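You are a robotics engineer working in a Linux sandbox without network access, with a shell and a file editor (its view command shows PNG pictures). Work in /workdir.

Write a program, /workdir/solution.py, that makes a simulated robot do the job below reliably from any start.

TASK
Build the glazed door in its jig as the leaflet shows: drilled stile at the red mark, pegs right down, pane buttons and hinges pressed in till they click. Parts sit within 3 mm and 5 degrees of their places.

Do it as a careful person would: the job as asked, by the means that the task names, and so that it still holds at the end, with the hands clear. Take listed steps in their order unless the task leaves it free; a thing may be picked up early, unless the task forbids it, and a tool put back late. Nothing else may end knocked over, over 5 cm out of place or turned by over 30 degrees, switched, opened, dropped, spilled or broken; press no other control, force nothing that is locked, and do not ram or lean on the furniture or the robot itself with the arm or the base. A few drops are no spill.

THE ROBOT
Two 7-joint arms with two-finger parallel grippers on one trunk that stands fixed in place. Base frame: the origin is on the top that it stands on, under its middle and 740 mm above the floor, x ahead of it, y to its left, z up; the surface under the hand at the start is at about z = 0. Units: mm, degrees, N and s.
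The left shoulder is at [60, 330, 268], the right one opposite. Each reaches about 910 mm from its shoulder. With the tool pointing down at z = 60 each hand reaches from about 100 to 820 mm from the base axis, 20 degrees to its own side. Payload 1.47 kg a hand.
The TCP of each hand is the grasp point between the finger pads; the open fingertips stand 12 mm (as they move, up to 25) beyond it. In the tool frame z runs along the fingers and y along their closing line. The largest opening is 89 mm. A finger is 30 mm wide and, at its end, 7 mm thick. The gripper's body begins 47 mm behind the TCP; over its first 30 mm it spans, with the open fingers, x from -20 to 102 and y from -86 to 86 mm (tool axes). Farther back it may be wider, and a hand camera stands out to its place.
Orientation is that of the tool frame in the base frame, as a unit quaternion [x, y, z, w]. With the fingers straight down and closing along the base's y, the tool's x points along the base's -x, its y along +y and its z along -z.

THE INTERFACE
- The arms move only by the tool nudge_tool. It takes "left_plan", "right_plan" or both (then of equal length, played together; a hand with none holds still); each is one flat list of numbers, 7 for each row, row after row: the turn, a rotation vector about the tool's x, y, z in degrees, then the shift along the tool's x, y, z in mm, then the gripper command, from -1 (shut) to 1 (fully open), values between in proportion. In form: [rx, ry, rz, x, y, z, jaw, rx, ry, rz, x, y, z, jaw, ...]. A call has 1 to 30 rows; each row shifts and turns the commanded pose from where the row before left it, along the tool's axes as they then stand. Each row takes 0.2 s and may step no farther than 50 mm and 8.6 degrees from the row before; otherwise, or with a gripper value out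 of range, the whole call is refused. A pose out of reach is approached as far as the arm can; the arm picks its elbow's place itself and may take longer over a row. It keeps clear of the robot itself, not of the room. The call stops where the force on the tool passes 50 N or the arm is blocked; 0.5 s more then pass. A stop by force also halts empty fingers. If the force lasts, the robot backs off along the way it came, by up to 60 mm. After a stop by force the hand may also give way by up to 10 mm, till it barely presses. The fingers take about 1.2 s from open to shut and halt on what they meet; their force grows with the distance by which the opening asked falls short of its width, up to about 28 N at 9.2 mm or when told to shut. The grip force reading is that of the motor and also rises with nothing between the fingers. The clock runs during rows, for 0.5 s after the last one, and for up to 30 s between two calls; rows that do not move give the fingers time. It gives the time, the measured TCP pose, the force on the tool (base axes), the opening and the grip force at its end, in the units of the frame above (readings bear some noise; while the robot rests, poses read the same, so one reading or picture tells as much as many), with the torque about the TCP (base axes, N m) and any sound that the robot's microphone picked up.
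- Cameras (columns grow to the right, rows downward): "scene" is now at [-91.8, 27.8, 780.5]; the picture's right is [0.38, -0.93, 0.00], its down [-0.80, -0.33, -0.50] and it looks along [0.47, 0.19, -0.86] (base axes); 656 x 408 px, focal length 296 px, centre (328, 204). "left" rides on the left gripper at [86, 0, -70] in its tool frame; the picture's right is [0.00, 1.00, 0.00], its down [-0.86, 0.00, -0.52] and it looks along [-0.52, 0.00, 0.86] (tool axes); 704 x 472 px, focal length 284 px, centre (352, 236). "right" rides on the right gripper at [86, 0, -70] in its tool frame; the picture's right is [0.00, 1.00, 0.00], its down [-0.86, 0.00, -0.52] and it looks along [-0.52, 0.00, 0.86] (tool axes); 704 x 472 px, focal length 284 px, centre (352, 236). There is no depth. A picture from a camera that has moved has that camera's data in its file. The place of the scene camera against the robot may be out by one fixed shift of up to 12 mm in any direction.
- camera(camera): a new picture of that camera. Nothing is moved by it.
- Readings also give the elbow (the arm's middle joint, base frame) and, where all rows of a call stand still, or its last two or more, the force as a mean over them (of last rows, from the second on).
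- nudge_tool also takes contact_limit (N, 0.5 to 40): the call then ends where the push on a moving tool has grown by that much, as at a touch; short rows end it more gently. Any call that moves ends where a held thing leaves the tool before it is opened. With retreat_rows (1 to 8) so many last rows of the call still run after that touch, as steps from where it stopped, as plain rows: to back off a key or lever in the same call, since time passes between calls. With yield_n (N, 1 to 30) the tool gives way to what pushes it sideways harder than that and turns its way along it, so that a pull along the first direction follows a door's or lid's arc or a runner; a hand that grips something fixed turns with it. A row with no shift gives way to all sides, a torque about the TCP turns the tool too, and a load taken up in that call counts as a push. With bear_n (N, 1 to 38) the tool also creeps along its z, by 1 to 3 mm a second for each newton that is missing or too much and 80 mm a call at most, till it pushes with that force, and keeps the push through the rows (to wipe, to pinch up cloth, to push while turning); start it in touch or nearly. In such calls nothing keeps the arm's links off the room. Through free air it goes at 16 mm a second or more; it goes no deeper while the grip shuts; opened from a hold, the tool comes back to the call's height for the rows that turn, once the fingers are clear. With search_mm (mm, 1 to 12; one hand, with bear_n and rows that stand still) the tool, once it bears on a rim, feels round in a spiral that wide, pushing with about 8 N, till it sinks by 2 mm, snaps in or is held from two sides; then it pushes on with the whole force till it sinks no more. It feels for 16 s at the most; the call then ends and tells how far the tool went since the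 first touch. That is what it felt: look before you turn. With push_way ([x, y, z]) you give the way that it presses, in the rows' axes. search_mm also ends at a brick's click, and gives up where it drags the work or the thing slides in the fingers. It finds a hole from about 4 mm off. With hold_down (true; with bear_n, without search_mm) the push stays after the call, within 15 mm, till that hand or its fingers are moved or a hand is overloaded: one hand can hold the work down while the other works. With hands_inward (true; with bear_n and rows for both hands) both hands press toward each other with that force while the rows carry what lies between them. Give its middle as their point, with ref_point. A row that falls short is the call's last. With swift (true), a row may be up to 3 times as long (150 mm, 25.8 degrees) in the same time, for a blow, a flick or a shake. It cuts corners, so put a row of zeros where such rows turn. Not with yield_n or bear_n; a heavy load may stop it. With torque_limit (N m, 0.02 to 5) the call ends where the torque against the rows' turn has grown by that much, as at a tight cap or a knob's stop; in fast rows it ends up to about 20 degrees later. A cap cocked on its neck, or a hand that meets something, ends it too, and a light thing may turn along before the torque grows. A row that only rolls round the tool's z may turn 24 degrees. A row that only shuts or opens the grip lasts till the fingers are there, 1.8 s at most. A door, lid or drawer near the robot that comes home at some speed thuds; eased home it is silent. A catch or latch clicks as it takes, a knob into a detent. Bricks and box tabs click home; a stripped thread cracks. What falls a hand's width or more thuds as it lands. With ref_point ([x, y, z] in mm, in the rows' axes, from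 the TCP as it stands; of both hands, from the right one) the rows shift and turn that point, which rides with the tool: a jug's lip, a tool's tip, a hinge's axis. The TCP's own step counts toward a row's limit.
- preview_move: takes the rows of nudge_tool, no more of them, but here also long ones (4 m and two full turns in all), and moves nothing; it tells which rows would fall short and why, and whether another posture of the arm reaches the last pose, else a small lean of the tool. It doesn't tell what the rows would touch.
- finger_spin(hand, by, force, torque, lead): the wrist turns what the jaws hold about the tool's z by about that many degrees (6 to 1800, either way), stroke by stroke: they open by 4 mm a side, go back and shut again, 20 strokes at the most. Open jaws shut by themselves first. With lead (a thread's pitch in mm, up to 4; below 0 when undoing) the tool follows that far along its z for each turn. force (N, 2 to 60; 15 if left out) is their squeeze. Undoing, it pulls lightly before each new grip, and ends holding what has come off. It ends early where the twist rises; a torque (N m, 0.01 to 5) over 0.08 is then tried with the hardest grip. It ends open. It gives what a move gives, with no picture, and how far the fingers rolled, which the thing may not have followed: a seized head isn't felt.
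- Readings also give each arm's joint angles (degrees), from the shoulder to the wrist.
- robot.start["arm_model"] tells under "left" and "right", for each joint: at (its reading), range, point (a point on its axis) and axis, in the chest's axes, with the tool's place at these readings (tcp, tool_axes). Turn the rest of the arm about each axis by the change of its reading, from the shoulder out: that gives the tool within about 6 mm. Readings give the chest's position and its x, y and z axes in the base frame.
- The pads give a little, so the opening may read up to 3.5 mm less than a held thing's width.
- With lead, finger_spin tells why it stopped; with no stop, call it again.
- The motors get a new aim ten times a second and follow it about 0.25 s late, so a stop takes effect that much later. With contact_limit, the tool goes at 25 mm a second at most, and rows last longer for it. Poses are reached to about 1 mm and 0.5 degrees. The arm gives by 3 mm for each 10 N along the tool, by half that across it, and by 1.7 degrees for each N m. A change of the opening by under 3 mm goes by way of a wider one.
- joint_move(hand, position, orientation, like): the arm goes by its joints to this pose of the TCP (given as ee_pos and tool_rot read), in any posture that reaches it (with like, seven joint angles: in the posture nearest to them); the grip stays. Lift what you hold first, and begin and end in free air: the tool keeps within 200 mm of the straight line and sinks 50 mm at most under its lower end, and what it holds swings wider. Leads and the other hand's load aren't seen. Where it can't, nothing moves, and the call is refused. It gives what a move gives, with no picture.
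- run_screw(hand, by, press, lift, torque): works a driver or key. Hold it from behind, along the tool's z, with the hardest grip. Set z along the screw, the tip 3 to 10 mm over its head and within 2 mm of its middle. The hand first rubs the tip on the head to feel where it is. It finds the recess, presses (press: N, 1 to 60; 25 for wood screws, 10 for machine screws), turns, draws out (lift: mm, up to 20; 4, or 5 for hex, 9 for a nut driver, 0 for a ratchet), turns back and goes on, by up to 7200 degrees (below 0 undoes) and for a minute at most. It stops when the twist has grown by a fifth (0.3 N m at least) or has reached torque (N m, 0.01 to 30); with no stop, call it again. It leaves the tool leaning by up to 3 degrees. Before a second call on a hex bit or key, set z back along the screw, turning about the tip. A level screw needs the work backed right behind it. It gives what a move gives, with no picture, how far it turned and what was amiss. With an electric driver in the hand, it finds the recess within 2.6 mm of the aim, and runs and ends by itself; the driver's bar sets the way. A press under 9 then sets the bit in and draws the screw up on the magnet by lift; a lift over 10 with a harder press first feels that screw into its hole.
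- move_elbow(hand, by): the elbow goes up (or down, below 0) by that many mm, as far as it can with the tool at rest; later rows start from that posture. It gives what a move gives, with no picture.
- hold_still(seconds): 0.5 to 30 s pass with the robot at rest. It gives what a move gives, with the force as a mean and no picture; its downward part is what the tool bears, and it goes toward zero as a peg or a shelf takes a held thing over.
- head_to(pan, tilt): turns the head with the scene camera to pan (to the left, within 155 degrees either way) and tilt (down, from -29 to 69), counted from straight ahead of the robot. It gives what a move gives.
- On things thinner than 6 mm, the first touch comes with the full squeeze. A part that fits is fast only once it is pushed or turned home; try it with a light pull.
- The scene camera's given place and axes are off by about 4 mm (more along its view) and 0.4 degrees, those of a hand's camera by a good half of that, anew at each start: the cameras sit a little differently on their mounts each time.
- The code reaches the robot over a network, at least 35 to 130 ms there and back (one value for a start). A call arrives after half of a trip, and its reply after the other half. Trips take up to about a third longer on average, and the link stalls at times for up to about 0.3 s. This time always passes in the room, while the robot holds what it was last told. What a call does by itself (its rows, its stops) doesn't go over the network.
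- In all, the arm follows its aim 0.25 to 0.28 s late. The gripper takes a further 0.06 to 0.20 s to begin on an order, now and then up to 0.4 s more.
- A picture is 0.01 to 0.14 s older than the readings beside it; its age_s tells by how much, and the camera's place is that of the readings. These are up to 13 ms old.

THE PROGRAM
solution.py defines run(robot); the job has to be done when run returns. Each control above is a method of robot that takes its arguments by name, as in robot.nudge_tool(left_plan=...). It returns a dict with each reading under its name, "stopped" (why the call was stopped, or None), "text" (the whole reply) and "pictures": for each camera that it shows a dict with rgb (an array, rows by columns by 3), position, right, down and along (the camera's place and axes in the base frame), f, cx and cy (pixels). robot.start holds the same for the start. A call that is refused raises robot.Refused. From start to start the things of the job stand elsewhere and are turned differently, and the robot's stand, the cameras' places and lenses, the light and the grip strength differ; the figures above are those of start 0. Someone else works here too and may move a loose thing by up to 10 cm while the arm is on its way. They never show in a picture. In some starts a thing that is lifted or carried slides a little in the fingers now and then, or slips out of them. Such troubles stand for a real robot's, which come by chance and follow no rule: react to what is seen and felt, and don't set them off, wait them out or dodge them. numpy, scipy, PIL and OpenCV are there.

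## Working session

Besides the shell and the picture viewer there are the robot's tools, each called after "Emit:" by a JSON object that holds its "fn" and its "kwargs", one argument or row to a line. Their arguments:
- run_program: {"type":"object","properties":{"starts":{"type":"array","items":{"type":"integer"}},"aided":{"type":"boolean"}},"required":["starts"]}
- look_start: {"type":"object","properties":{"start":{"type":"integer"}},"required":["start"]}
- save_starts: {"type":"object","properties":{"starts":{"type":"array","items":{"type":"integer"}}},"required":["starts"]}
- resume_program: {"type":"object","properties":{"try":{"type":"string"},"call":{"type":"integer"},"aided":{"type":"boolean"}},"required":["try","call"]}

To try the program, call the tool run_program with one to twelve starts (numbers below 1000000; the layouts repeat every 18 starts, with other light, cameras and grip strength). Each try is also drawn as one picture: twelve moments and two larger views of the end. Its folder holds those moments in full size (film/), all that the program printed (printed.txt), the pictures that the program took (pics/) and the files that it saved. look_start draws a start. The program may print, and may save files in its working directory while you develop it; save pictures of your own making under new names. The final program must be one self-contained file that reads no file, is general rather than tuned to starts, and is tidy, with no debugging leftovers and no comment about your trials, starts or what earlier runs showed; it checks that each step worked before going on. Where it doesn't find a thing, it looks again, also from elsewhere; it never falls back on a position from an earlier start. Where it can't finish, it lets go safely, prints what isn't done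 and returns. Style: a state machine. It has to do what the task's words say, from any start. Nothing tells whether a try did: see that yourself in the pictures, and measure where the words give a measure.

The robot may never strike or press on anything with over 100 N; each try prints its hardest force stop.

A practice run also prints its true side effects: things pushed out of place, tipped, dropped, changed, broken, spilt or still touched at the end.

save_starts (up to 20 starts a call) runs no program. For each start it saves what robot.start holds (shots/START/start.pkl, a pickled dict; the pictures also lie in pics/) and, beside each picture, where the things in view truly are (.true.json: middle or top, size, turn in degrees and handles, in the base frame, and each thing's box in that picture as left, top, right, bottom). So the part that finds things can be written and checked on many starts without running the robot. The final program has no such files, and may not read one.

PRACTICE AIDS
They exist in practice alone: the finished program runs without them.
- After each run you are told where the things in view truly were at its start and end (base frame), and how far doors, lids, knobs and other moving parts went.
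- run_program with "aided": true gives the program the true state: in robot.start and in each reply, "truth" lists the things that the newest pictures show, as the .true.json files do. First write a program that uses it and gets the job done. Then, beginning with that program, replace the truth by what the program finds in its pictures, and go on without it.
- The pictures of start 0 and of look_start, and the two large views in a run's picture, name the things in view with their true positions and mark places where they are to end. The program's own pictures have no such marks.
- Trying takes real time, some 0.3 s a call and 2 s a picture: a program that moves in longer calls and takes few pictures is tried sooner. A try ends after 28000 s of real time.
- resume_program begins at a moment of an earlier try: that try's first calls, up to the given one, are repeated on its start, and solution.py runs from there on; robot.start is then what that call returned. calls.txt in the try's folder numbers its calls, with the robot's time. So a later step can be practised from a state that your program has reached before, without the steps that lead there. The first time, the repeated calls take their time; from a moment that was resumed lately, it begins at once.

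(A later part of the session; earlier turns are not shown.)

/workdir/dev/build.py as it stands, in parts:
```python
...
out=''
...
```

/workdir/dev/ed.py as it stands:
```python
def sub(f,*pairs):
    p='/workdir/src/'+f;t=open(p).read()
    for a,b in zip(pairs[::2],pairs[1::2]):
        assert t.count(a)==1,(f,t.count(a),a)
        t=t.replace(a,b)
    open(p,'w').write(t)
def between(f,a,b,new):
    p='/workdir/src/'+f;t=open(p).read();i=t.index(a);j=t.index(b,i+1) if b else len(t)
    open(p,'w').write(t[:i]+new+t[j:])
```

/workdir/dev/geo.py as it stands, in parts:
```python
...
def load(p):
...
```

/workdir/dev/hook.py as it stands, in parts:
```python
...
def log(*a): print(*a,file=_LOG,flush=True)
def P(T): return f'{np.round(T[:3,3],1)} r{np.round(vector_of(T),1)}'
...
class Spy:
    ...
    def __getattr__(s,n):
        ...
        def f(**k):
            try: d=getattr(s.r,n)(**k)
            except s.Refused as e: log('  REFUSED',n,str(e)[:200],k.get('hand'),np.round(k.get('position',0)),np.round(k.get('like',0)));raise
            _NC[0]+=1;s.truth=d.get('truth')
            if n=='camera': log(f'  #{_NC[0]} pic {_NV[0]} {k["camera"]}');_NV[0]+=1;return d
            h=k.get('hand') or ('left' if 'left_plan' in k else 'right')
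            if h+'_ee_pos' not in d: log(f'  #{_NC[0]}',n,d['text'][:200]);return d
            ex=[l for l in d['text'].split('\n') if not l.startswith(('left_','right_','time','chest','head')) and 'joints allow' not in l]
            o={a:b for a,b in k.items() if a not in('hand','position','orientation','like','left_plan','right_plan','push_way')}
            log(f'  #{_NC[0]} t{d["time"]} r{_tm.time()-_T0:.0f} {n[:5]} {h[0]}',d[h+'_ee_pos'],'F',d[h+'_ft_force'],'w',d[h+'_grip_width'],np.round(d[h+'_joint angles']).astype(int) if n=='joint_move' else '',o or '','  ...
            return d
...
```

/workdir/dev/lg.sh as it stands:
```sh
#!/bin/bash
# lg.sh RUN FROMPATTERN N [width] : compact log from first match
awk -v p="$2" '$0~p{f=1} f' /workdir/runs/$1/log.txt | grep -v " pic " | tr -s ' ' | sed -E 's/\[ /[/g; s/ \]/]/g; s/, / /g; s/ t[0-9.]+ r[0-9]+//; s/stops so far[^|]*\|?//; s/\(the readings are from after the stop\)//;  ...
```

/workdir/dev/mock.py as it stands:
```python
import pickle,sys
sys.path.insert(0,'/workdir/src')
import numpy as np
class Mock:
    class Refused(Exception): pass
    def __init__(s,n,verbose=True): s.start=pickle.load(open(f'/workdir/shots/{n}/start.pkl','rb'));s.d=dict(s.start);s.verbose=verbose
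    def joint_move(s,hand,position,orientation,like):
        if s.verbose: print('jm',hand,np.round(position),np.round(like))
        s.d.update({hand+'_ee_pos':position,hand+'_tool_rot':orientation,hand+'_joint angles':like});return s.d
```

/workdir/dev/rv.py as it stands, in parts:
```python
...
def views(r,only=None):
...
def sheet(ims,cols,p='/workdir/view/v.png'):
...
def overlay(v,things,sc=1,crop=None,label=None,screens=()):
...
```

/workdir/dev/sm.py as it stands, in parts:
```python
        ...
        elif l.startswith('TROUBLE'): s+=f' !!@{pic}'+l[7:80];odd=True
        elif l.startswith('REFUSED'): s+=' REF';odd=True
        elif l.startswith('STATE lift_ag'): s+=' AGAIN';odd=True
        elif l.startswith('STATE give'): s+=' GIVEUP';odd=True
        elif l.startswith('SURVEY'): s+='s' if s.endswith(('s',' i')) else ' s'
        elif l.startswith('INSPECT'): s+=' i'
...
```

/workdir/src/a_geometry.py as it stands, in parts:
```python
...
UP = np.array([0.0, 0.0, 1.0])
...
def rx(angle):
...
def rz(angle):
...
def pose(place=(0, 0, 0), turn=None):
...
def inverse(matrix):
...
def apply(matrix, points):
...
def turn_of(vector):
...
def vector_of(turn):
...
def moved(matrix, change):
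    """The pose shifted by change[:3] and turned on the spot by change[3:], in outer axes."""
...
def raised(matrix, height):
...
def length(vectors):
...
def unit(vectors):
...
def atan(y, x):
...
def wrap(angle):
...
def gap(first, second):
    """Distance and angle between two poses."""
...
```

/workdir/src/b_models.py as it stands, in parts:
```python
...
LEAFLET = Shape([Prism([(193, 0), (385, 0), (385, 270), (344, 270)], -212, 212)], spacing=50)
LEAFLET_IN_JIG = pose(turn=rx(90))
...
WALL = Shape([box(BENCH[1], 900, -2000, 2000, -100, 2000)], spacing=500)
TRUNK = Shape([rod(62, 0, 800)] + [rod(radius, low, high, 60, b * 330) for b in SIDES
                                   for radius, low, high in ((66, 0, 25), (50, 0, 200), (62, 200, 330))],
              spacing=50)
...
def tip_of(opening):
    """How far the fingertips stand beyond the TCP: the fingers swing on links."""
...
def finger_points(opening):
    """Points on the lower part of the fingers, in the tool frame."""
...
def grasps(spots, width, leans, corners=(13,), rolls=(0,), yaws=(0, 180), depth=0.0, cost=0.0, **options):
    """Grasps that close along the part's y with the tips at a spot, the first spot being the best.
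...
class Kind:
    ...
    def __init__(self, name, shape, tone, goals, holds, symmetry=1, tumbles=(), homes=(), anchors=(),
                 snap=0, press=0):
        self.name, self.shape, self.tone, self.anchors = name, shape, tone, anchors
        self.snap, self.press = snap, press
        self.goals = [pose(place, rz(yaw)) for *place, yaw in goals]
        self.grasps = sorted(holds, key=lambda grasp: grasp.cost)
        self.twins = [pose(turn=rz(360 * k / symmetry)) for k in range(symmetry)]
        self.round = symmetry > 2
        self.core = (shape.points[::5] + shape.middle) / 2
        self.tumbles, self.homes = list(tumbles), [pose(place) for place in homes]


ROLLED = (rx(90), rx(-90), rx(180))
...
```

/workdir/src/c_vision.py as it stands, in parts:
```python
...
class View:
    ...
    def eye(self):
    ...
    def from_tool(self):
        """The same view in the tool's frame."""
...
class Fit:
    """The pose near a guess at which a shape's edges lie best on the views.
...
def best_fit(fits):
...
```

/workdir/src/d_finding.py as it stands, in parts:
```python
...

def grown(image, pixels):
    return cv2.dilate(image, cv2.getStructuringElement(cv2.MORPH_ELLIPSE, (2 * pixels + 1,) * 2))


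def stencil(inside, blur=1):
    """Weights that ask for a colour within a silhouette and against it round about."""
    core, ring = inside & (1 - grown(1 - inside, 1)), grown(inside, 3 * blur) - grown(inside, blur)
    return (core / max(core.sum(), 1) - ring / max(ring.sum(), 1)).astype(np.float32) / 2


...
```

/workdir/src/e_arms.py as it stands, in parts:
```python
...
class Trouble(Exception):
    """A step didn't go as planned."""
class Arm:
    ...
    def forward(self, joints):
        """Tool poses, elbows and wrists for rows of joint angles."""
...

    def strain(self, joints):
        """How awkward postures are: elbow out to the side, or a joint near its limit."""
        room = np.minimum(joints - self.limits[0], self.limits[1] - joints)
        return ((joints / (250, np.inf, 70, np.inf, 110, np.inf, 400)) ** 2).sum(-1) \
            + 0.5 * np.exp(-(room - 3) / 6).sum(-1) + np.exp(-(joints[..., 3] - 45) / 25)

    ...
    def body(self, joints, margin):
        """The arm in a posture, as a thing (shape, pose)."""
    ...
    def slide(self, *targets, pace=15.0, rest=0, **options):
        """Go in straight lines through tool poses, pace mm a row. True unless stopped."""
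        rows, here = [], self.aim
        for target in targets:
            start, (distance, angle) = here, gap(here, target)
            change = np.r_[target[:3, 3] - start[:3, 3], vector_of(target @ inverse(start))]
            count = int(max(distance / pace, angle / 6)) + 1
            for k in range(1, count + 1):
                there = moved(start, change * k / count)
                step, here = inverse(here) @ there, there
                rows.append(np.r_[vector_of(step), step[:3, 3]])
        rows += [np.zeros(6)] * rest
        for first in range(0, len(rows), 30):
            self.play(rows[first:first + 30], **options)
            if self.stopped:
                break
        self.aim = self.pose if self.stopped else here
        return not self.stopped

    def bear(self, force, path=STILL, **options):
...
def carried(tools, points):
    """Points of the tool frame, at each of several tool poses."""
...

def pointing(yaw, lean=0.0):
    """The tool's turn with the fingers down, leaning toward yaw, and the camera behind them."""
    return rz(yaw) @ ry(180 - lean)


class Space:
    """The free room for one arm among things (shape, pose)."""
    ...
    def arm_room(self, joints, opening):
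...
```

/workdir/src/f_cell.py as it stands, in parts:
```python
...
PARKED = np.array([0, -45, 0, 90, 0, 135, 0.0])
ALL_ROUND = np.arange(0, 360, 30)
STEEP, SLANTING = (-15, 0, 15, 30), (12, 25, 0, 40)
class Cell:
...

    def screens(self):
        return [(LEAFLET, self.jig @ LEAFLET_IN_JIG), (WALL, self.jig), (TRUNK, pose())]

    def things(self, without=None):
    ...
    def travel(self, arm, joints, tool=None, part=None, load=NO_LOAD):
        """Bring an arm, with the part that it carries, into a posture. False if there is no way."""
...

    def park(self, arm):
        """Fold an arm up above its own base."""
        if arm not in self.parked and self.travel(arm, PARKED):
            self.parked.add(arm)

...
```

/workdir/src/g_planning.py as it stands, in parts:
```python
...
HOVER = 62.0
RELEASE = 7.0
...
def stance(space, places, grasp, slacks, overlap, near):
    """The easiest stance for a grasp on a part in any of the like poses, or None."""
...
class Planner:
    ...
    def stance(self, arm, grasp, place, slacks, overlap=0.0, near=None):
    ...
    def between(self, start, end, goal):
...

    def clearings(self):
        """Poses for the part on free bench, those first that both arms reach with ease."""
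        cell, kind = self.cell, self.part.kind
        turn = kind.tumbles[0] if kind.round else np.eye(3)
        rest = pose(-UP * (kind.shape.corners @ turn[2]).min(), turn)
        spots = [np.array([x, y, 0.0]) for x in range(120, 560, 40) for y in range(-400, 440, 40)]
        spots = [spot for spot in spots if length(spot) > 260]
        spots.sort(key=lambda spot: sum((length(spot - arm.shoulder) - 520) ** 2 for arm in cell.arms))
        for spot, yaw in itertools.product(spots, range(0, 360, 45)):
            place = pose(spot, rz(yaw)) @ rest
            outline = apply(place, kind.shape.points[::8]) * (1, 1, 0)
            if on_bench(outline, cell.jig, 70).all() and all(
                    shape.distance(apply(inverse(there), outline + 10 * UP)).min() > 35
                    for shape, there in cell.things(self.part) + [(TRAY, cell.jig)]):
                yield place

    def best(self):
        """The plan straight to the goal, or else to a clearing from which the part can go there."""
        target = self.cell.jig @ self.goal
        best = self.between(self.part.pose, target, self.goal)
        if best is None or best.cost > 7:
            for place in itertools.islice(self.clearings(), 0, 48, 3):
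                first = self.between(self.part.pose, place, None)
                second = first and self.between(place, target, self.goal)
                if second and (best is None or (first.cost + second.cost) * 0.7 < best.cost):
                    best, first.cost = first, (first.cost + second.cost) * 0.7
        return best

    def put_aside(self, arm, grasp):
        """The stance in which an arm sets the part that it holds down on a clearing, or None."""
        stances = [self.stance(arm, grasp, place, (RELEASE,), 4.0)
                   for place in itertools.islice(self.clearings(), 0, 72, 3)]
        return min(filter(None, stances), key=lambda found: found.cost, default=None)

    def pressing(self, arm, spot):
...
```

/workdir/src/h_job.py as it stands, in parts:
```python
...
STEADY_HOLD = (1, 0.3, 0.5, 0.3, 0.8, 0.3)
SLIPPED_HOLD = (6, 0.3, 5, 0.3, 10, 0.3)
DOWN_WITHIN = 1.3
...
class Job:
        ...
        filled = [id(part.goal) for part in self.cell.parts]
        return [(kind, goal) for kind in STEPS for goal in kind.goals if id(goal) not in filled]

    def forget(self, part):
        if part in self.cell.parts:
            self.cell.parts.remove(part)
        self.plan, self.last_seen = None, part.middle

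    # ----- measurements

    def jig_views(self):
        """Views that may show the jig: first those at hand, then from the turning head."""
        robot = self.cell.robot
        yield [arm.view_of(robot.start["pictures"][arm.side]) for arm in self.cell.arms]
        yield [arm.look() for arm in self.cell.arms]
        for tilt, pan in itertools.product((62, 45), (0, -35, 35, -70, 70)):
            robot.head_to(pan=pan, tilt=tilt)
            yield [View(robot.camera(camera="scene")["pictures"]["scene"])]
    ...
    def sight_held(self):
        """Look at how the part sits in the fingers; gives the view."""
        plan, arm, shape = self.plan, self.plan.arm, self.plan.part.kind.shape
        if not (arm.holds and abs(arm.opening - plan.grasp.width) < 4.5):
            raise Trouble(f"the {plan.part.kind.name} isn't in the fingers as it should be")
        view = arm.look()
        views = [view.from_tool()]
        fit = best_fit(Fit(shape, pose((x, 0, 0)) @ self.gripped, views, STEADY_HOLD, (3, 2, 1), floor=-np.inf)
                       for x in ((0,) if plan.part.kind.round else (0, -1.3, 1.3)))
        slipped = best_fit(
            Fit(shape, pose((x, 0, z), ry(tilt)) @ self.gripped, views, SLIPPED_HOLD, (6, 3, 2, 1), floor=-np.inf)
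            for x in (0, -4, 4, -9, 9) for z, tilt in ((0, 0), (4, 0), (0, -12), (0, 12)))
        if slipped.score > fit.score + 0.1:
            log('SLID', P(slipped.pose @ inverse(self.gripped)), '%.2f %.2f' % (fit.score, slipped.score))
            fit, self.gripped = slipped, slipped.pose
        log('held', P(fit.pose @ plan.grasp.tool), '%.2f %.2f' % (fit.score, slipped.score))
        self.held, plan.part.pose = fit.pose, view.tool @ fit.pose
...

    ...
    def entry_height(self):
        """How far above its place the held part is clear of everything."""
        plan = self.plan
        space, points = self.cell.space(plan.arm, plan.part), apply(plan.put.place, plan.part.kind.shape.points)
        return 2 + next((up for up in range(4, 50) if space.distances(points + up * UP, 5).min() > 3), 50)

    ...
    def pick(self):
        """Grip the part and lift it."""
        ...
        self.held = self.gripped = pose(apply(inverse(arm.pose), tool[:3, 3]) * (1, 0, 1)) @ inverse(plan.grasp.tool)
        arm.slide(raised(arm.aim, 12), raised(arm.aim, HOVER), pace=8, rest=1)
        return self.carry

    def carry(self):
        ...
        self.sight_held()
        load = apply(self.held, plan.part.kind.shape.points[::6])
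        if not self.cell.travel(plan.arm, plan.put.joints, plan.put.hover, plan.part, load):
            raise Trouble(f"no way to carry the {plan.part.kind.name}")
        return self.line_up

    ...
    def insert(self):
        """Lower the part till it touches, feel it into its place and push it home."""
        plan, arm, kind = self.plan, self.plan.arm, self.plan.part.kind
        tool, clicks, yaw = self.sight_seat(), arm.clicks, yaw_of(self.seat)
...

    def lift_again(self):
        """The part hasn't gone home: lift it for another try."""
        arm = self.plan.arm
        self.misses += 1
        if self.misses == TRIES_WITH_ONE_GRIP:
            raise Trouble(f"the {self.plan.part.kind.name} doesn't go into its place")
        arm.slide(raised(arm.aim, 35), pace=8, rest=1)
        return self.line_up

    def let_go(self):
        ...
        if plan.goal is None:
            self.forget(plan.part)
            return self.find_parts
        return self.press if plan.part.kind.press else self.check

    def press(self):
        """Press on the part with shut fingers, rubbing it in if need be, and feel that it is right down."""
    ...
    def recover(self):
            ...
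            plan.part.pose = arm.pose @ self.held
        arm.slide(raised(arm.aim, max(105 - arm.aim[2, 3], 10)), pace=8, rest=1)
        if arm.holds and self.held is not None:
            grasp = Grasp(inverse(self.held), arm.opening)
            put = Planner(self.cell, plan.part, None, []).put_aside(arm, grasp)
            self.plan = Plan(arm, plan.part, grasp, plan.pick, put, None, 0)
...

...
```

View /workdir/view/v.png

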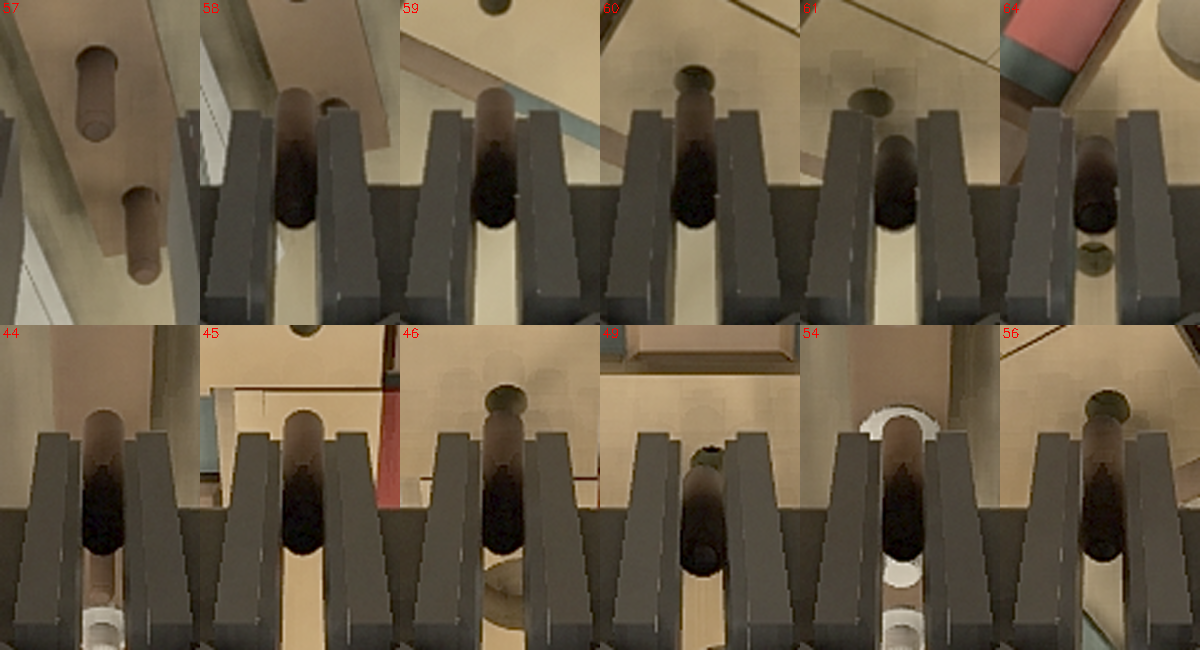

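```bash
cd /workdir/dev && ./lg.sh 012_start0 "STATE carry 83" 70 120 | grep -E "REFUSED|joint|nudge" | sed -E 's/REFUSED joint_move +left/R/; s/F \[[^]]*\]//; s/\. / /g' | head -32; cat > /tmp/a.py <<'E'
import sys;sys.path.insert(0,'/workdir/dev')
from rv import *
sheet([overlay(v,[],.9,None,str(v.n)) for v in views('012_start4',(42,43))],2)
E
python3 /tmp/a.py;  ./lg.sh 012_start4 "STATE pick 10" 6 200
```

```text
 #85 joint l [132.9 468.6 130.0]  w 46.1 [28 -62 -53 165 132 -72 15] 
 R [457 435 280.] [12 -43 -21 166 52 -5 33.]
 R [461 440 280.] [26 -43 -29 165 62 -17 21.]
 #86 joint l [372.5 538.7 279.7]  w 46.1 [31 -53 -35 156 101 -42 3] 
 R [476 306 280.] [17 -38 -13 162 39 9 24.]
 R [497 310 280.] [42 -39 -34 164 38 -13 18.]
 #87 nudge l [372.2 537.9 289.9]  w 46.1 
 R [566 404 280.] [5 -16 -12 142 31 12 -3.]
 R [501 502 400.] [3 -34 -13 150 58 -10 12.]
 R [566 404 400.] [-3 -22 -7 129 16 31 12.]
 R [550 448 280.] [42 -24 -53 155 15 -21 21.]
 #89 nudge l [371.8 538.0 299.5]  w 46.1 
 R [544 398 280.] [12 -21 -20 146 31 13 -3.]
 R [539 446 400.] [3 -30 -14 144 34 9 15.]
 R [544 398 400.] [8 -27 -17 132 13 32 15.]
 R [498 501 400.] [-1 -35 -12 150 50 -4 21.]
 #91 nudge l [371.6 538.3 309.9]  w 46.1 
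 R [549 398 280.] [14 -20 -21 146 34 12 -6.]
 R [542 447 400.] [5 -30 -15 144 37 6 12.]
 R [500 503 400.] [4 -35 -14 150 56 -7 15.]
 R [549 398 400.] [5 -26 -15 133 17 31 12.]
 #93 nudge l [371.8 538.2 319.5]  w 46.1 
 R [559 447 400.] [7 -25 -12 142 51 -3 -3.]
 #95 joint l [503.8 506.0 400.1]  w 46.1 [28 -37 -30 149 61 -25 2] 
 R [480 397 91.] [-11 4 2 137 -0 39 -9.]
 #96 joint l [572.4 400.8 279.7]  w 46.1 [11 -15 -16 144 36 4 -8] 
 #97 joint l [480.1 396.9 90.9]  w 46.1 [-11 4 2 137 0 38 -9] 
 #99 nudge l [479.9 397.4 35.1]  w 46.1 
 #101 nudge l [480.1 397.5 28.6]  w 46.1 {'contact_limit': 3} stopped in row 6 (left hand): the force on
 #102 nudge l [480.0 397.4 28.6]  w 53.3 
 #103 nudge l [480.1 397.0 89.9]  w 53.3 
 #104 joint l [342.0 412.3 219.9]  w 53.3 [-18 -44 -6 158 10 57 -57] 
STATE pick 101
sight [0. -0.3 0.] r[0. 0. -0.] 2.2
 #103 nudge r [134.8 -23.6 27.7] F [0.2 -0.2 0.7] w 63.3 {'contact_limit': 5} 
 #104 nudge r [134.7 -23.5 27.8] F [-0.2 0.4 -0.1] w 45.9 
 #105 nudge r [134.5 -24.1 90.9] F [0.3 -0.5 -0.3] w 45.9 
STATE carry 105
```

View /workdir/view/v.png

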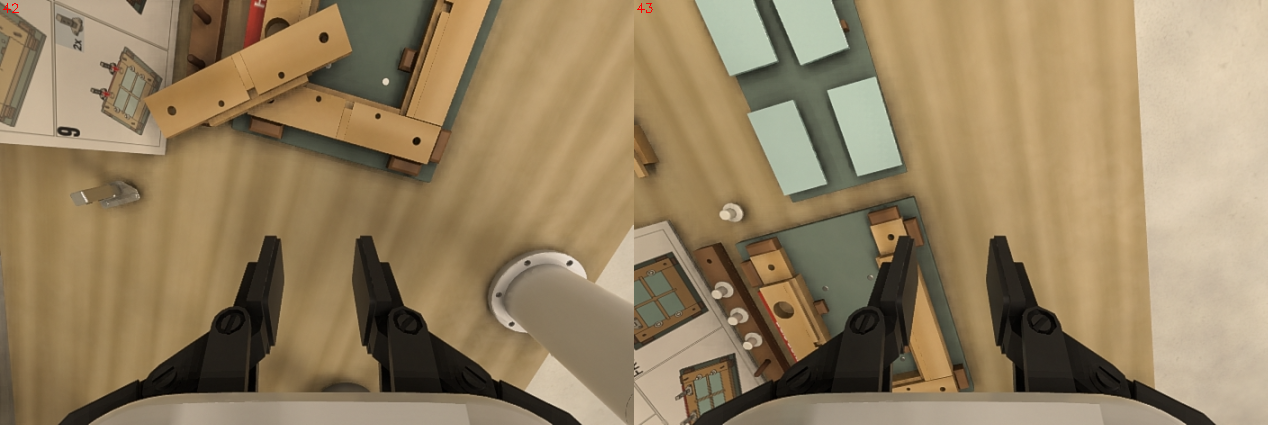

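```bash
cd /workdir/dev && sed -n 1,74p ../src/a_geometry.py | grep -v '^$' | head -70; cat t_plan.py
```

```text
"""Builds the glazed sample door in its jig, step by step as the leaflet shows.
Every thing is known by a small solid model. The hand cameras find it by laying the
model's edges over the pictures. Poses are 4 x 4 matrices; units are mm, degrees and N.
"""
import copy
import itertools
import cv2
import numpy as np
from scipy.sparse.csgraph import dijkstra
from scipy.spatial.transform import Rotation
# --------------------------------------------------------------------------- geometry
UP = np.array([0.0, 0.0, 1.0])
def about(axis, angle):
    """Rotation matrices about the x (0), y (1) or z (2) axis."""
    angle = np.radians(angle)
    i, j = (axis + 1) % 3, (axis + 2) % 3
    matrix = np.zeros(np.shape(angle) + (3, 3))
    matrix[..., axis, axis] = 1
    matrix[..., i, i] = matrix[..., j, j] = np.cos(angle)
    matrix[..., j, i] = np.sin(angle)
    matrix[..., i, j] = -np.sin(angle)
    return matrix
def rx(angle):
    return about(0, angle)
def ry(angle):
    return about(1, angle)
def rz(angle):
    return about(2, angle)
def pose(place=(0, 0, 0), turn=None):
    matrix = np.eye(4)
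    matrix[:3, 3] = place
    if turn is not None:
        matrix[:3, :3] = turn
    return matrix
def inverse(matrix):
    return pose(-matrix[:3, :3].T @ matrix[:3, 3], matrix[:3, :3].T)
def apply(matrix, points):
    return np.asarray(points, float) @ matrix[:3, :3].T + matrix[:3, 3]
def turn_of(vector):
    return Rotation.from_rotvec(vector, degrees=True).as_matrix()
def vector_of(turn):
    return Rotation.from_matrix(turn[:3, :3]).as_rotvec(degrees=True)
def moved(matrix, change):
    """The pose shifted by change[:3] and turned on the spot by change[3:], in outer axes."""
    return pose(matrix[:3, 3] + change[:3], turn_of(change[3:]) @ matrix[:3, :3])
def raised(matrix, height):
    return pose(UP * height) @ matrix
from rv import *
from mock import Mock
import json,time
from multiprocessing import Pool
JIGS={**{n:(330,110,0) for n in(0,5,6,8)},**{n:(280,60,0) for n in(1,2,3,9,11,15,17)},**{n:(330,10,0) for n in(10,12,16)},13:(330,-90,0),14:(330,-290,0),4:(474,-290,45),7:(509,-325,45)}
HING={1:[(265,412,-81),(145,496,60)],10:[(253,521,124),(214,383,-6)],4:[(35,550,0),(239,271,90)],7:[(38,561,0),(276,352,45)],0:[(85,390,107)]}
def layout(n):
    r=Mock(n,False);c=Cell(r);x,y,a=JIGS[n];c.jig=pose((x,y,0),rz(a));th={}
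    if os.path.exists(f'/workdir/dev/lay/{n}.pkl'):
        c.jig,ps=pickle.load(open(f'/workdir/dev/lay/{n}.pkl','rb'));c.parts=[Part(STEPS[k],p) for k,p in ps];return c
    for cam in['scene','left','right']:
        for t in json.load(open(f'../shots/{n}/pics/000_{cam}.true.json'))['things']: th[(t['name'],tuple(t['centre']))]=t
    K={'drilled hinge stile':DRILLED_STILE,'plain stile':PLAIN_STILE,'door rail':RAILS,'long glazing bar':LONG_BAR,'short glazing bar':SHORT_BAR,'corner peg':PEGS,'frosted pane':PANES,'pane button':BUTTONS}
    for t in th.values():
        k=K.get(t['name'])
        if k and not t['tilt']: c.parts.append(Part(k,pose(t['centre'],rz(t['yaw']+180))@pose(-k.shape.middle)))
    for x,y,a in HING.get(n,[]): c.parts.append(Part(HINGES,c.jig@pose((x,y,0),rz(a))))
    if n==10: c.parts.append(Part(BUTTONS,c.jig@pose((123.3,-20.4,12.5),turn_of((74.8,69.5,66.3)))))
    return c
def job(n):
    c=layout(n);s=f'{n}:';T0=time.time();cnt=[0];jm=c.robot.joint_move
    def f(**k): cnt[0]+=1;return jm(**k)
    c.robot.joint_move=f
    for k in STEPS:
        s+=' '+k.name[:2].upper()
        for g in k.goals:
          for _ in range(3):
            loose=[p for p in c.parts if p.kind is k and p.goal is None]
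            if not loose: break
            part=min(loose,key=lambda p:gap(p.pose,c.jig@g)[0]+1000*(not p.level))
            p=Planner(c,part,g,[]).best()
            if p is None: s+=f' NONE{part.pose[:2,3].round()}';part.pose=c.jig@g;part.goal=g;break
            a=p.arm;c.take_turn(a);s+=f' {a.side[0]}{p.cost:.1f}'+(f'/{acos(-p.grasp.tool[2,2]):.0f}' if p.grasp.tool[2,2]>-.999 else '')+('' if p.goal is not None else 'S')
            if c.other(a) not in c.parked: s+='!PARK'
            if not c.travel(a,p.pick.joints,p.pick.hover): s+='!GO';a.joints=p.pick.joints
            a.opening=p.grasp.width;c.robot.d[a.side+'_grip_width']=a.opening
            if not c.travel(a,p.put.joints,p.put.hover,part,apply(inverse(p.pick.tool)@p.pick.place,k.shape.points[::6])): s+='!CARRY';a.joints=p.put.joints
            part.pose=p.put.place;part.goal=p.goal
            if p.goal is not None: break
    return s+f' | {cnt[0]} moves {time.time()-T0:.0f}s'
if __name__=='__main__':
    for s in Pool(2).imap(job,[int(a) for a in sys.argv[1:]] or range(18)): print(s,flush=True)
```

```bash
cd /workdir/dev && cat > /tmp/e.py <<'E'
import sys;sys.path.insert(0,'/workdir/dev')
from ed import *
open('/workdir/src/a_geometry.py','a').write('''

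class Terrain:
    """The height of things (shape, pose) over the bench, each widened by a margin."""

    GRID = np.stack(np.meshgrid(np.arange(-300, 1200, 2.0), np.arange(-1100, 1100, 2.0), indexing="ij"), -1)

    def __init__(self, things, margin=0):
        heights = np.zeros(self.GRID.shape[:2], np.float32)
        for shape, place in things:
            for solid in shape.solids:
                rows, columns = self.cells(apply(place, solid.corners))
                patch = np.s_[rows.min():rows.max() + 1, columns.min():columns.max() + 1]
                normals = solid.normals @ place[:3, :3].T
                rate = np.where(np.abs(normals[:, 2]) < 1e-9, 1e-9, normals[:, 2])
                cut = (solid.limits + normals @ place[:3, 3] - self.GRID[patch] @ normals[:, :2].T) / rate
                top, bottom = cut[..., rate > 0].min(-1), cut[..., rate < 0].max(-1)
                heights[patch] = np.maximum(heights[patch], top * (top > bottom))
        self.heights = grown(heights, margin // 2)

    def cells(self, points):
        cells = np.round((points[..., :2] - self.GRID[0, 0]) / 2).astype(int)
        return tuple(np.moveaxis(np.clip(cells, 0, np.subtract(self.GRID.shape[:2], 1)), -1, 0))

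    def under(self, points):
        return self.heights[self.cells(points)]


def grown(image, pixels):
    return cv2.dilate(image, cv2.getStructuringElement(cv2.MORPH_ELLIPSE, (2 * pixels + 1,) * 2))
''')
between('d_finding.py','def grown(','def stencil(','')
sub('e_arms.py','''    def strain(self''','''    def follow(self, tools):
        """The postures by which the arm follows tool poses from where it is, or None."""
        joints, found = self.joints, []
        marks = np.vstack([150 * np.eye(3), np.zeros(3)])
        for tool in tools:
            for _ in range(4):
                places = carried(self.forward(joints + 0.01 * np.eye(8, 7))[0], marks).reshape(8, -1)
                miss = apply(tool, marks).ravel() - places[7]
                step = np.linalg.lstsq((places[:7] - places[7]).T / 0.01, miss, rcond=0.01)[0]
                joints = np.clip(joints + np.clip(step, -8, 8), self.limits[0] + 3, self.limits[1] - 3)
            if np.abs(miss).max() > 0.5:
                return None
            found.append(joints)
        return np.array(found)

    def strain(self''',
'''        self.aim = self.pose if self.stopped else here
        return not self.stopped
''','''        reached = not self.stopped and max(gap(self.pose, here)) < 4
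        self.aim = here if reached else self.pose
        return reached
''','pace mm a row. True unless stopped.','pace mm a row. True if it got there.',
'''def pointing(''','''def level_ways(start, end):
    """Rows of tool poses from one to above another: straight or in a bow, turning either way, early or late."""
    turn, shift = end[:3, :3] @ start[:3, :3].T, (end - start)[:3, 3] * (1, 1, 0)
    yaw = wrap(2 * atan(*Rotation.from_matrix(turn).as_quat()[2:]))
    tilt = vector_of(rz(-yaw) @ turn)
    for spin, bow, (first, last) in itertools.product(
            (yaw, yaw - np.copysign(360, yaw)), (0, 60, -60, 130, -130, 220, -220), ((0, 1), (0, 0.6), (0.4, 1))):
        count = max(np.hypot(length(shift), 3 * bow) / 20, (abs(spin) + length(tilt)) / (last - first) / 5.9)
        part = np.linspace(0, 1, int(count) + 3)[:, None]
        turned = np.clip((part - first) / (last - first), 0, 1)
        tools = np.tile(start, (len(part), 1, 1))
        tools[:, :3, 3] += part * shift + np.sin(np.pi * part) * bow * unit(np.cross(UP, shift))
        tools[:, :3, :3] = rz(spin * turned[:, 0]) @ turn_of(turned * tilt) @ start[:3, :3]
        yield tools


def pointing(''')
sub('f_cell.py','''    def park(self''','''    def lifts(self, tools, load, terrain):
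        """How far tool poses have to rise for their load to pass just over everything."""
        points = carried(tools, load)
        return (np.maximum(terrain.under(points), LYING_HEIGHT) + HEADROOM - points[..., 2]).max(1)

    def glide(self, arm, end, load, terrain):
        """Carry a load low and slowly, so that a slip does little harm. False if there is no such way."""
        other = self.other(arm)
        space = Space(arm, self.screens() + [other.body(other.joints, 25)])
        ways = sorted(level_ways(arm.aim, end),
                      key=lambda tools: (6 + terrain.under(carried(tools, load)).mean(1)).sum())
        for tools in ways:
            lifts = self.lifts(tools, load, terrain)
            tools[:, 2, 3] += (lifts - 12 * np.maximum(np.abs(np.subtract(*np.indices([len(lifts)] * 2))) - 1, 0)).max(1)
            joints = arm.follow([*tools, end]) if lifts.max() < 110 else None
            if joints is not None and space.arm_room(joints, arm.opening).min() > 0:
                log('  predicted', joints[-2].round(), len(tools), lifts.max().round())
                reached = arm.slide(*tools, pace=30, rest=2)
                if arm.stopped:
                    raise Trouble(f"the {arm.side} arm was stopped on its way: {arm.stopped}")
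                return reached
        return False

    def park(self''','''ALL_ROUND =''','''LYING_HEIGHT, HEADROOM = 18.0, 9.0
ALL_ROUND =''')
sub('b_models.py','grasps([(0, 0, 21)], 8, (0, 20), yaws=(0,)) \\','grasps([(0, 0, 13)], 8, (0, 20), yaws=(0,), overlap=6.5) \\\n        + grasps([(0, 0, 21)], 8, (0, 20), yaws=(0,), cost=1) \\')
sub('g_planning.py','''    def clearings(self):''','''    def clearings(self, turn):''','''        turn = kind.tumbles[0] if kind.round else np.eye(3)
''','','''            for place in itertools.islice(self.clearings(), 0, 48, 3):''','''            for place in itertools.islice(self.clearings(self.part.kind.rests[0]), 0, 48, 3):''',
'''        stances = [self.stance(arm, grasp, place, (RELEASE,), 4.0)
                   for place in itertools.islice(self.clearings(), 0, 72, 3)]
        return min(filter(None, stances), key=lambda found: found.cost, default=None)
''','''        for turn in self.part.kind.rests:
            stances = [self.stance(arm, grasp, place, (RELEASE,), 8.0)
                       for place in itertools.islice(self.clearings(turn), 0, 72, 3)]
            if any(stances):
                return min(filter(None, stances), key=lambda found: found.cost)
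        return None
''')
sub('b_models.py','''        self.tumbles, self.homes = list(tumbles), [pose(place) for place in homes]
''','''        self.tumbles, self.homes = list(tumbles), [pose(place) for place in homes]
        self.rests = [tumbles[0], rx(50)] if self.round else [np.eye(3)]
''')
between('h_job.py','''        views = [view.from_tool()]''','''        log('held',''','''
        def fit_near(x, z, tilt, freedom, spreads):
            guess = moved(pose(pads), np.array([x, 0, z, 0, tilt, 0])) @ pose(-pads) @ self.gripped
            return Fit(kind.shape, guess, views, freedom, spreads, floor=-np.inf)

        views, pads, axis = [view.from_tool()], UP * (tip_of(arm.opening) - 8), -self.gripped[::2, 2]
        if kind.round:
            fit = fit_near(0, 0, 0, UPRIGHT_HOLD, (2, 1))
            slipped = best_fit(fit_near(*(axis * slide), tilt, UPRIGHT_HOLD, (2, 1)) for slide in np.arange(-3, 8, 1.5)
                               for tilt in (range(-24, 25, 3) if self.misses else [0]))
        else:
            fit = best_fit(fit_near(x, 0, 0, STEADY_HOLD, (3, 2, 1)) for x in (0, -1.3, 1.3))
            slipped = best_fit(fit_near(x, z, tilt, SLIPPED_HOLD, (6, 3, 2, 1)) for x in (0, -4, 4, -9, 9)
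                               for z, tilt in ((0, 0), (5, 0), (0, -12), (0, 12)))
        if slipped.score > fit.score + 0.08:
            log('SLID', P(slipped.pose @ inverse(self.gripped)), '%.2f %.2f' % (fit.score, slipped.score))
            fit, self.gripped = slipped, slipped.pose
''')
sub('h_job.py','plan, arm, shape = self.plan, self.plan.arm, self.plan.part.kind.shape','plan, arm, kind = self.plan, self.plan.arm, self.plan.part.kind',
'''"""Look at how the part sits in the fingers; gives the view."""''','''"""Look at how the part sits in the fingers; gives the view.

        The camera sees little of a round part's tilt, so that is only doubted after it has been pushed.
        """''',
'SLIPPED_HOLD = ','UPRIGHT_HOLD = (0.3, 0.3, 0.7, 0, 0, 0)\nSLIPPED_HOLD = ',
'''        arm.slide(raised(arm.aim, 12), raised(arm.aim, HOVER), pace=8, rest=1)
''','''        self.lift()
''',
'''        load = apply(self.held, plan.part.kind.shape.points[::6])
        if not self.cell.travel(plan.arm, plan.put.joints, plan.put.hover, plan.part, load):
            raise Trouble(f"no way to carry the {plan.part.kind.name}")
''','''        load, terrain = self.load(), Terrain(cell.things(plan.part), 12)
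        if not cell.glide(arm, plan.put.place @ inverse(self.held), load, terrain):
            log('NOGLIDE')
            arm.slide(raised(arm.aim, 30))
            if not cell.travel(arm, plan.put.joints, plan.put.hover, plan.part, load[::3]):
                raise Trouble(f"no way to carry the {plan.part.kind.name}")
''','''        plan = self.plan
        self.sight_held()
''','''        plan, arm, cell = self.plan, self.plan.arm, self.cell
        self.sight_held()
''','''    # ----- measurements
''','''    def load(self):
        """Points on the held part and the fingers, in the tool frame."""
        return np.vstack([apply(self.held, self.plan.part.kind.shape.points[::3]),
                          finger_points(self.plan.arm.opening)])

    def lift(self):
        """Raise the held part just clear of everything."""
        arm, terrain = self.plan.arm, Terrain(self.cell.things(self.plan.part), 12)
        height = np.clip(self.cell.lifts(arm.aim[None], self.load(), terrain)[0], 2, HOVER)
        arm.slide(raised(arm.aim, height), pace=8, rest=1)

    # ----- measurements
''','''        arm = self.plan.arm
        self.misses += 1''','''        self.misses += 1''','        arm.slide(raised(arm.aim, 35), pace=8, rest=1)\n','        self.lift()\n',
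'''        arm.slide(raised(arm.aim, max(105 - arm.aim[2, 3], 10)), pace=8, rest=1)
        if arm.holds and self.held is not None:
''','''        if arm.holds and self.held is not None:
            self.lift()
''','''        self.forget(plan.part)
        return self.find_parts

    def give_up''','''        self.forget(plan.part)
        arm.slide(raised(arm.aim, max(105 - arm.aim[2, 3], 10)), pace=8, rest=1)
        return self.find_parts

    def give_up''')
E
python3 /tmp/e.py && grep -n "def between" -A8 ed.py; cat mock.py | head -40; sed -i "s/ if n=='joint_move' else '',o/ if n=='joint_move' or len(k.get(h+'_plan',[]))>84 else '',o/" hook.py
```

```text
7:def between(f,a,b,new):
8-    p='/workdir/src/'+f;t=open(p).read();i=t.index(a);j=t.index(b,i+1) if b else len(t)
9-    open(p,'w').write(t[:i]+new+t[j:])
import pickle,sys
sys.path.insert(0,'/workdir/src')
import numpy as np
class Mock:
    class Refused(Exception): pass
    def __init__(s,n,verbose=True): s.start=pickle.load(open(f'/workdir/shots/{n}/start.pkl','rb'));s.d=dict(s.start);s.verbose=verbose
    def joint_move(s,hand,position,orientation,like):
        if s.verbose: print('jm',hand,np.round(position),np.round(like))
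        s.d.update({hand+'_ee_pos':position,hand+'_tool_rot':orientation,hand+'_joint angles':like});return s.d
```

```bash
cd /workdir/dev && python3 - <<'E'
t=open('t_plan.py').read()
a=t.index("            if not c.travel(a,p.put.joints");b=t.index("            part.pose=p.put.place")
t=t[:a]+'''            held=inverse(p.grasp.tool);load=np.vstack([apply(held,k.shape.points[::3]),finger_points(a.opening)]);ter=Terrain(c.things(part),12)
            up=raised(p.pick.tool,np.clip(c.lifts(p.pick.tool[None],load,ter)[0],2,62));q=a.follow([up]);a.aim=up
            if q is not None: a.joints=q[0]
            def sl(*tools,**o): a.joints=a.follow(tools)[-1];a.aim=tools[-1];sl.n=len(tools);sl.h=max(apply(t,load)[:,2].min() for t in tools);return True
            a.slide=sl
            if c.glide(a,p.put.tool,load,ter): s+=f'({sl.n},{sl.h:.0f})' if sl.n>45 or sl.h>62 else ''
            else:
                s+='!NG'
                if not c.travel(a,p.put.joints,p.put.hover,part,load[::3]): s+='!CARRY';a.joints=p.put.joints
'''+t[b:]
t=t.replace("s+=f' {a.side[0]}{p.cost:.1f}'+","s+=f' {a.side[0]}'+")
open('t_plan.py','w').write(t)
E
OMP_NUM_THREADS=1 timeout 570 python3 t_plan.py 2>&1 | cut -c1-260 | head -24
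```

```text
multiprocessing.pool.RemoteTraceback: 
"""
Traceback (most recent call last):
  File "/workdir/dev/t_plan.py", line 42, in job
    if c.glide(a,p.put.tool,load,ter): s+=f'({sl.n},{sl.h:.0f})' if sl.n>45 or sl.h>62 else ''
       ~~~~~~~^^^^^^^^^^^^^^^^^^^^^^^
  File "/workdir/src/f_cell.py", line 68, in glide
    log('  predicted', joints[-2].round(), len(tools), lifts.max().round())
    ^^^
NameError: name 'log' is not defined
"""

The above exception was the direct cause of the following exception:

Traceback (most recent call last):
  File "/workdir/dev/t_plan.py", line 50, in <module>
    for s in Pool(2).imap(job,[int(a) for a in sys.argv[1:]] or range(18)): print(s,flush=True)
             ~~~~~~~~~~~~^^^^^^^^^^^^^^^^^^^^^^^^^^^^^^^^^^^^^^^^^^^^^^^^^
NameError: name 'log' is not defined
```

```bash
cd /workdir/dev && cat >> rv.py <<'E'
import builtins
def P(T): return f'{np.round(T[:3,3],1)} r{np.round(vector_of(T),1)}'
builtins.log=builtins.dbg=lambda *a:None;builtins.P=P
E
OMP_NUM_THREADS=1 timeout 570 python3 t_plan.py 2>&1 | cut -c1-260 | head -24
```

```text
0: DR r PL l RA l l PE l l l/20 l LO l(20,129) SH r PA r l l l PA l HI l | 26 moves 10s
1: DR r PL r RA l/30!NG l(38,69) PE l l r r LO r SH r PA l l l l PA l l HI l l | 32 moves 13s
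2: DR r PL l RA l/15 l(53,39) PE l l r r LO r SH r PA r l l l PA l l HI | 27 moves 10s
3: DR r PL l/15 RA l/15!NG PE l l r r LO r SH r PA r l l l PA l HI | 27 moves 9s
4: DR r PL r RA r r PE r r r r LO r/20S(54,55) r SH r/15 PA r/8 r r/8 r/8 PA r r HI r r(34,88) | 26 moves 15s
5: DR l PL l RA l/15 l PE l l l/20 l LO r SH r PA r r r l PA l l HI | 24 moves 10s
6: DR r!NG PL l RA l l PE l l l/20 l LO r SH r(25,80) PA r l l l PA l l HI | 27 moves 10s
7: DR r PL r RA r/15 r!NG PE r r r r LO r/15 SH r/33S(39,81) r PA r r r/8 r/28 PA r HI r r(35,88) | 25 moves 13s
8: DR r PL l/15 RA l l PE l l l/20 l LO r SH r PA r r l r PA r r HI | 27 moves 12s
9: DR r PL r RA l l PE l l r r LO r SH r PA r l l l PA l l HI | 26 moves 11s
10: DR r PL r RA l l PE l l l l LO r SH r PA r l l/8 r PA r r/124S!NG l/40 HI l l(33,88) | 35 moves 22s
11: DR r PL l RA l!NG l/15!NG PE l l r r LO r SH r PA r l l l PA l l HI | 31 moves 12s
12: DR r PL r RA l/15 l PE l l l l LO r SH r PA r l r l/8 PA r r HI | 33 moves 11s
13: DR r PL r RA r l/15!NG PE l l l l LO r SH l PA l/8 l r/16 r PA r r HI | 26 moves 11s
14: DR r PL l RA l r PE r r r!NG r/20 LO r SH r PA r r r r!NG PA r r HI | 25 moves 16s
15: DR r PL r!NG RA l!NG l PE l l r r LO r SH r PA r l l l PA l l HI | 30 moves 13s
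16: DR r PL l RA l/15!NG l/15 PE l l l l LO l SH r PA r l l/8 r PA r r HI | 25 moves 11s
17: DR r PL l!NG RA l/15 l PE l l r r LO r SH r!NG PA l l l PA l l HI | 26 moves 12s
```

```bash
cd /workdir/dev && python3 - <<'E'
t=open('t_plan.py').read()
t=t.replace("                s+='!NG'\n","""                W=list(level_ways(a.aim,p.put.tool));L=[c.lifts(w,load,ter) for w in W];ok=[w for w,l in zip(W,L) if l.max()<110]
                for w in ok: w[:,2,3]+=c.lifts(w,load,ter).max()
                F=[j for j in (a.follow([*w,p.put.tool]) for w in ok) if j is not None]
                s+=f'!NG';print(n,k.name,a.side,p.pick.tool[:2,3].round(),'L0 %.0f'%L[0][0],len(ok),len(F),a.joints.round().astype(int),p.put.joints.round().astype(int))
""")
open('t_plan.py','w').write(t)
E
OMP_NUM_THREADS=1 timeout 570 python3 t_plan.py 1 3 6 7 10 11 13 14 15 16 17 2>&1 | grep -v moves | tr -s ' '| cut -c1-200 | head -24; python3 -c "
import pickle;print(pickle.load(open('/workdir/shots/0/start.pkl','rb'))['arm_model']['left']['range'])"
```

```text
3 rail left [233. 422.] L0 0 18 9 [-27 -25 5 171 -5 48 -20] [ 39 -19 -9 157 6 55 27]
6 drilled stile right [274. 332.] L0 277 0 0 [ 68 56 8 55 -7 69 -105] [ 46 25 6 105 -3 50 -36]
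10 pane button right [459. -11.] L0 0 30 0 [ 43 16 -3 132 -66 20 105] [ -10 16 -7 136 64 74 -153]
14 peg right [ 490. -143.] L0 -0 42 21 [ 21 15 3 128 -1 37 -51] [ 22 -38 22 169 18 49 -3]
14 pane right [ 241. -671.] L0 0 36 12 [-75 4 13 146 -2 30 29] [-31 -44 33 170 28 53 66]
16 rail left [243. 377.] L0 0 25 12 [-10 -26 -1 171 -6 49 -11] [ 41 -5 -8 143 9 55 27]
[[-175.0, 175.0], [-116.0, 118.0], [-175.0, 175.0], [-3.0, 181.0], [-175.0, 175.0], [-95.0, 178.0], [-175.0, 175.0]]
```

```bash
cd /workdir/dev && cat > /tmp/e.py <<'E'
import sys;sys.path.insert(0,'/workdir/dev')
from ed import *
sub('a_geometry.py','top * (top > bottom))','top * (bottom < np.minimum(top, 150)))')
sub('f_cell.py','space = Space(arm, self.screens() + [other.body(other.joints, 25)])','space = Space(arm, self.walls() + [other.body(other.joints, 25)])',
'''    def screens(self):
        return [(LEAFLET, self.jig @ LEAFLET_IN_JIG), (WALL, self.jig), (TRUNK, pose())]
''','''    def walls(self):
        return [(LEAFLET, self.jig @ LEAFLET_IN_JIG), (WALL, self.jig)]

    def screens(self):
        return self.walls() + [(TRUNK, pose())]
''')
E
python3 /tmp/e.py; sed -i 's/p.put.joints.round().astype(int))/p.put.joints.round().astype(int),flush=True)/' t_plan.py;  sed -i "s/elif l.startswith('REFUSED'): s+=' REF';odd=True/elif l.startswith(('REFUSED','NOGLIDE')): s+=' '+l[:3];odd=True/; s/s+='s' if s.endswith(('s',' i')) else ' s'/m=re.search(r' s(\\\\d+)\$',s);s=s[:m.start()]+f' s{int(m[1])+1}' if m else s+' s1'/" sm.py; OMP_NUM_THREADS=1 timeout 570 python3 t_plan.py 1 3 6 7 11 13 14 15 16 17 2>&1 | grep -v moves | tr -s ' '| cut -c1-200 | head; python3 build.py dev
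```

```text
17 short bar right [108. -89.] L0 747 0 0 [ 78 -33 1 171 1 41 147] [ 58 9 -1 128 0 43 57]
```

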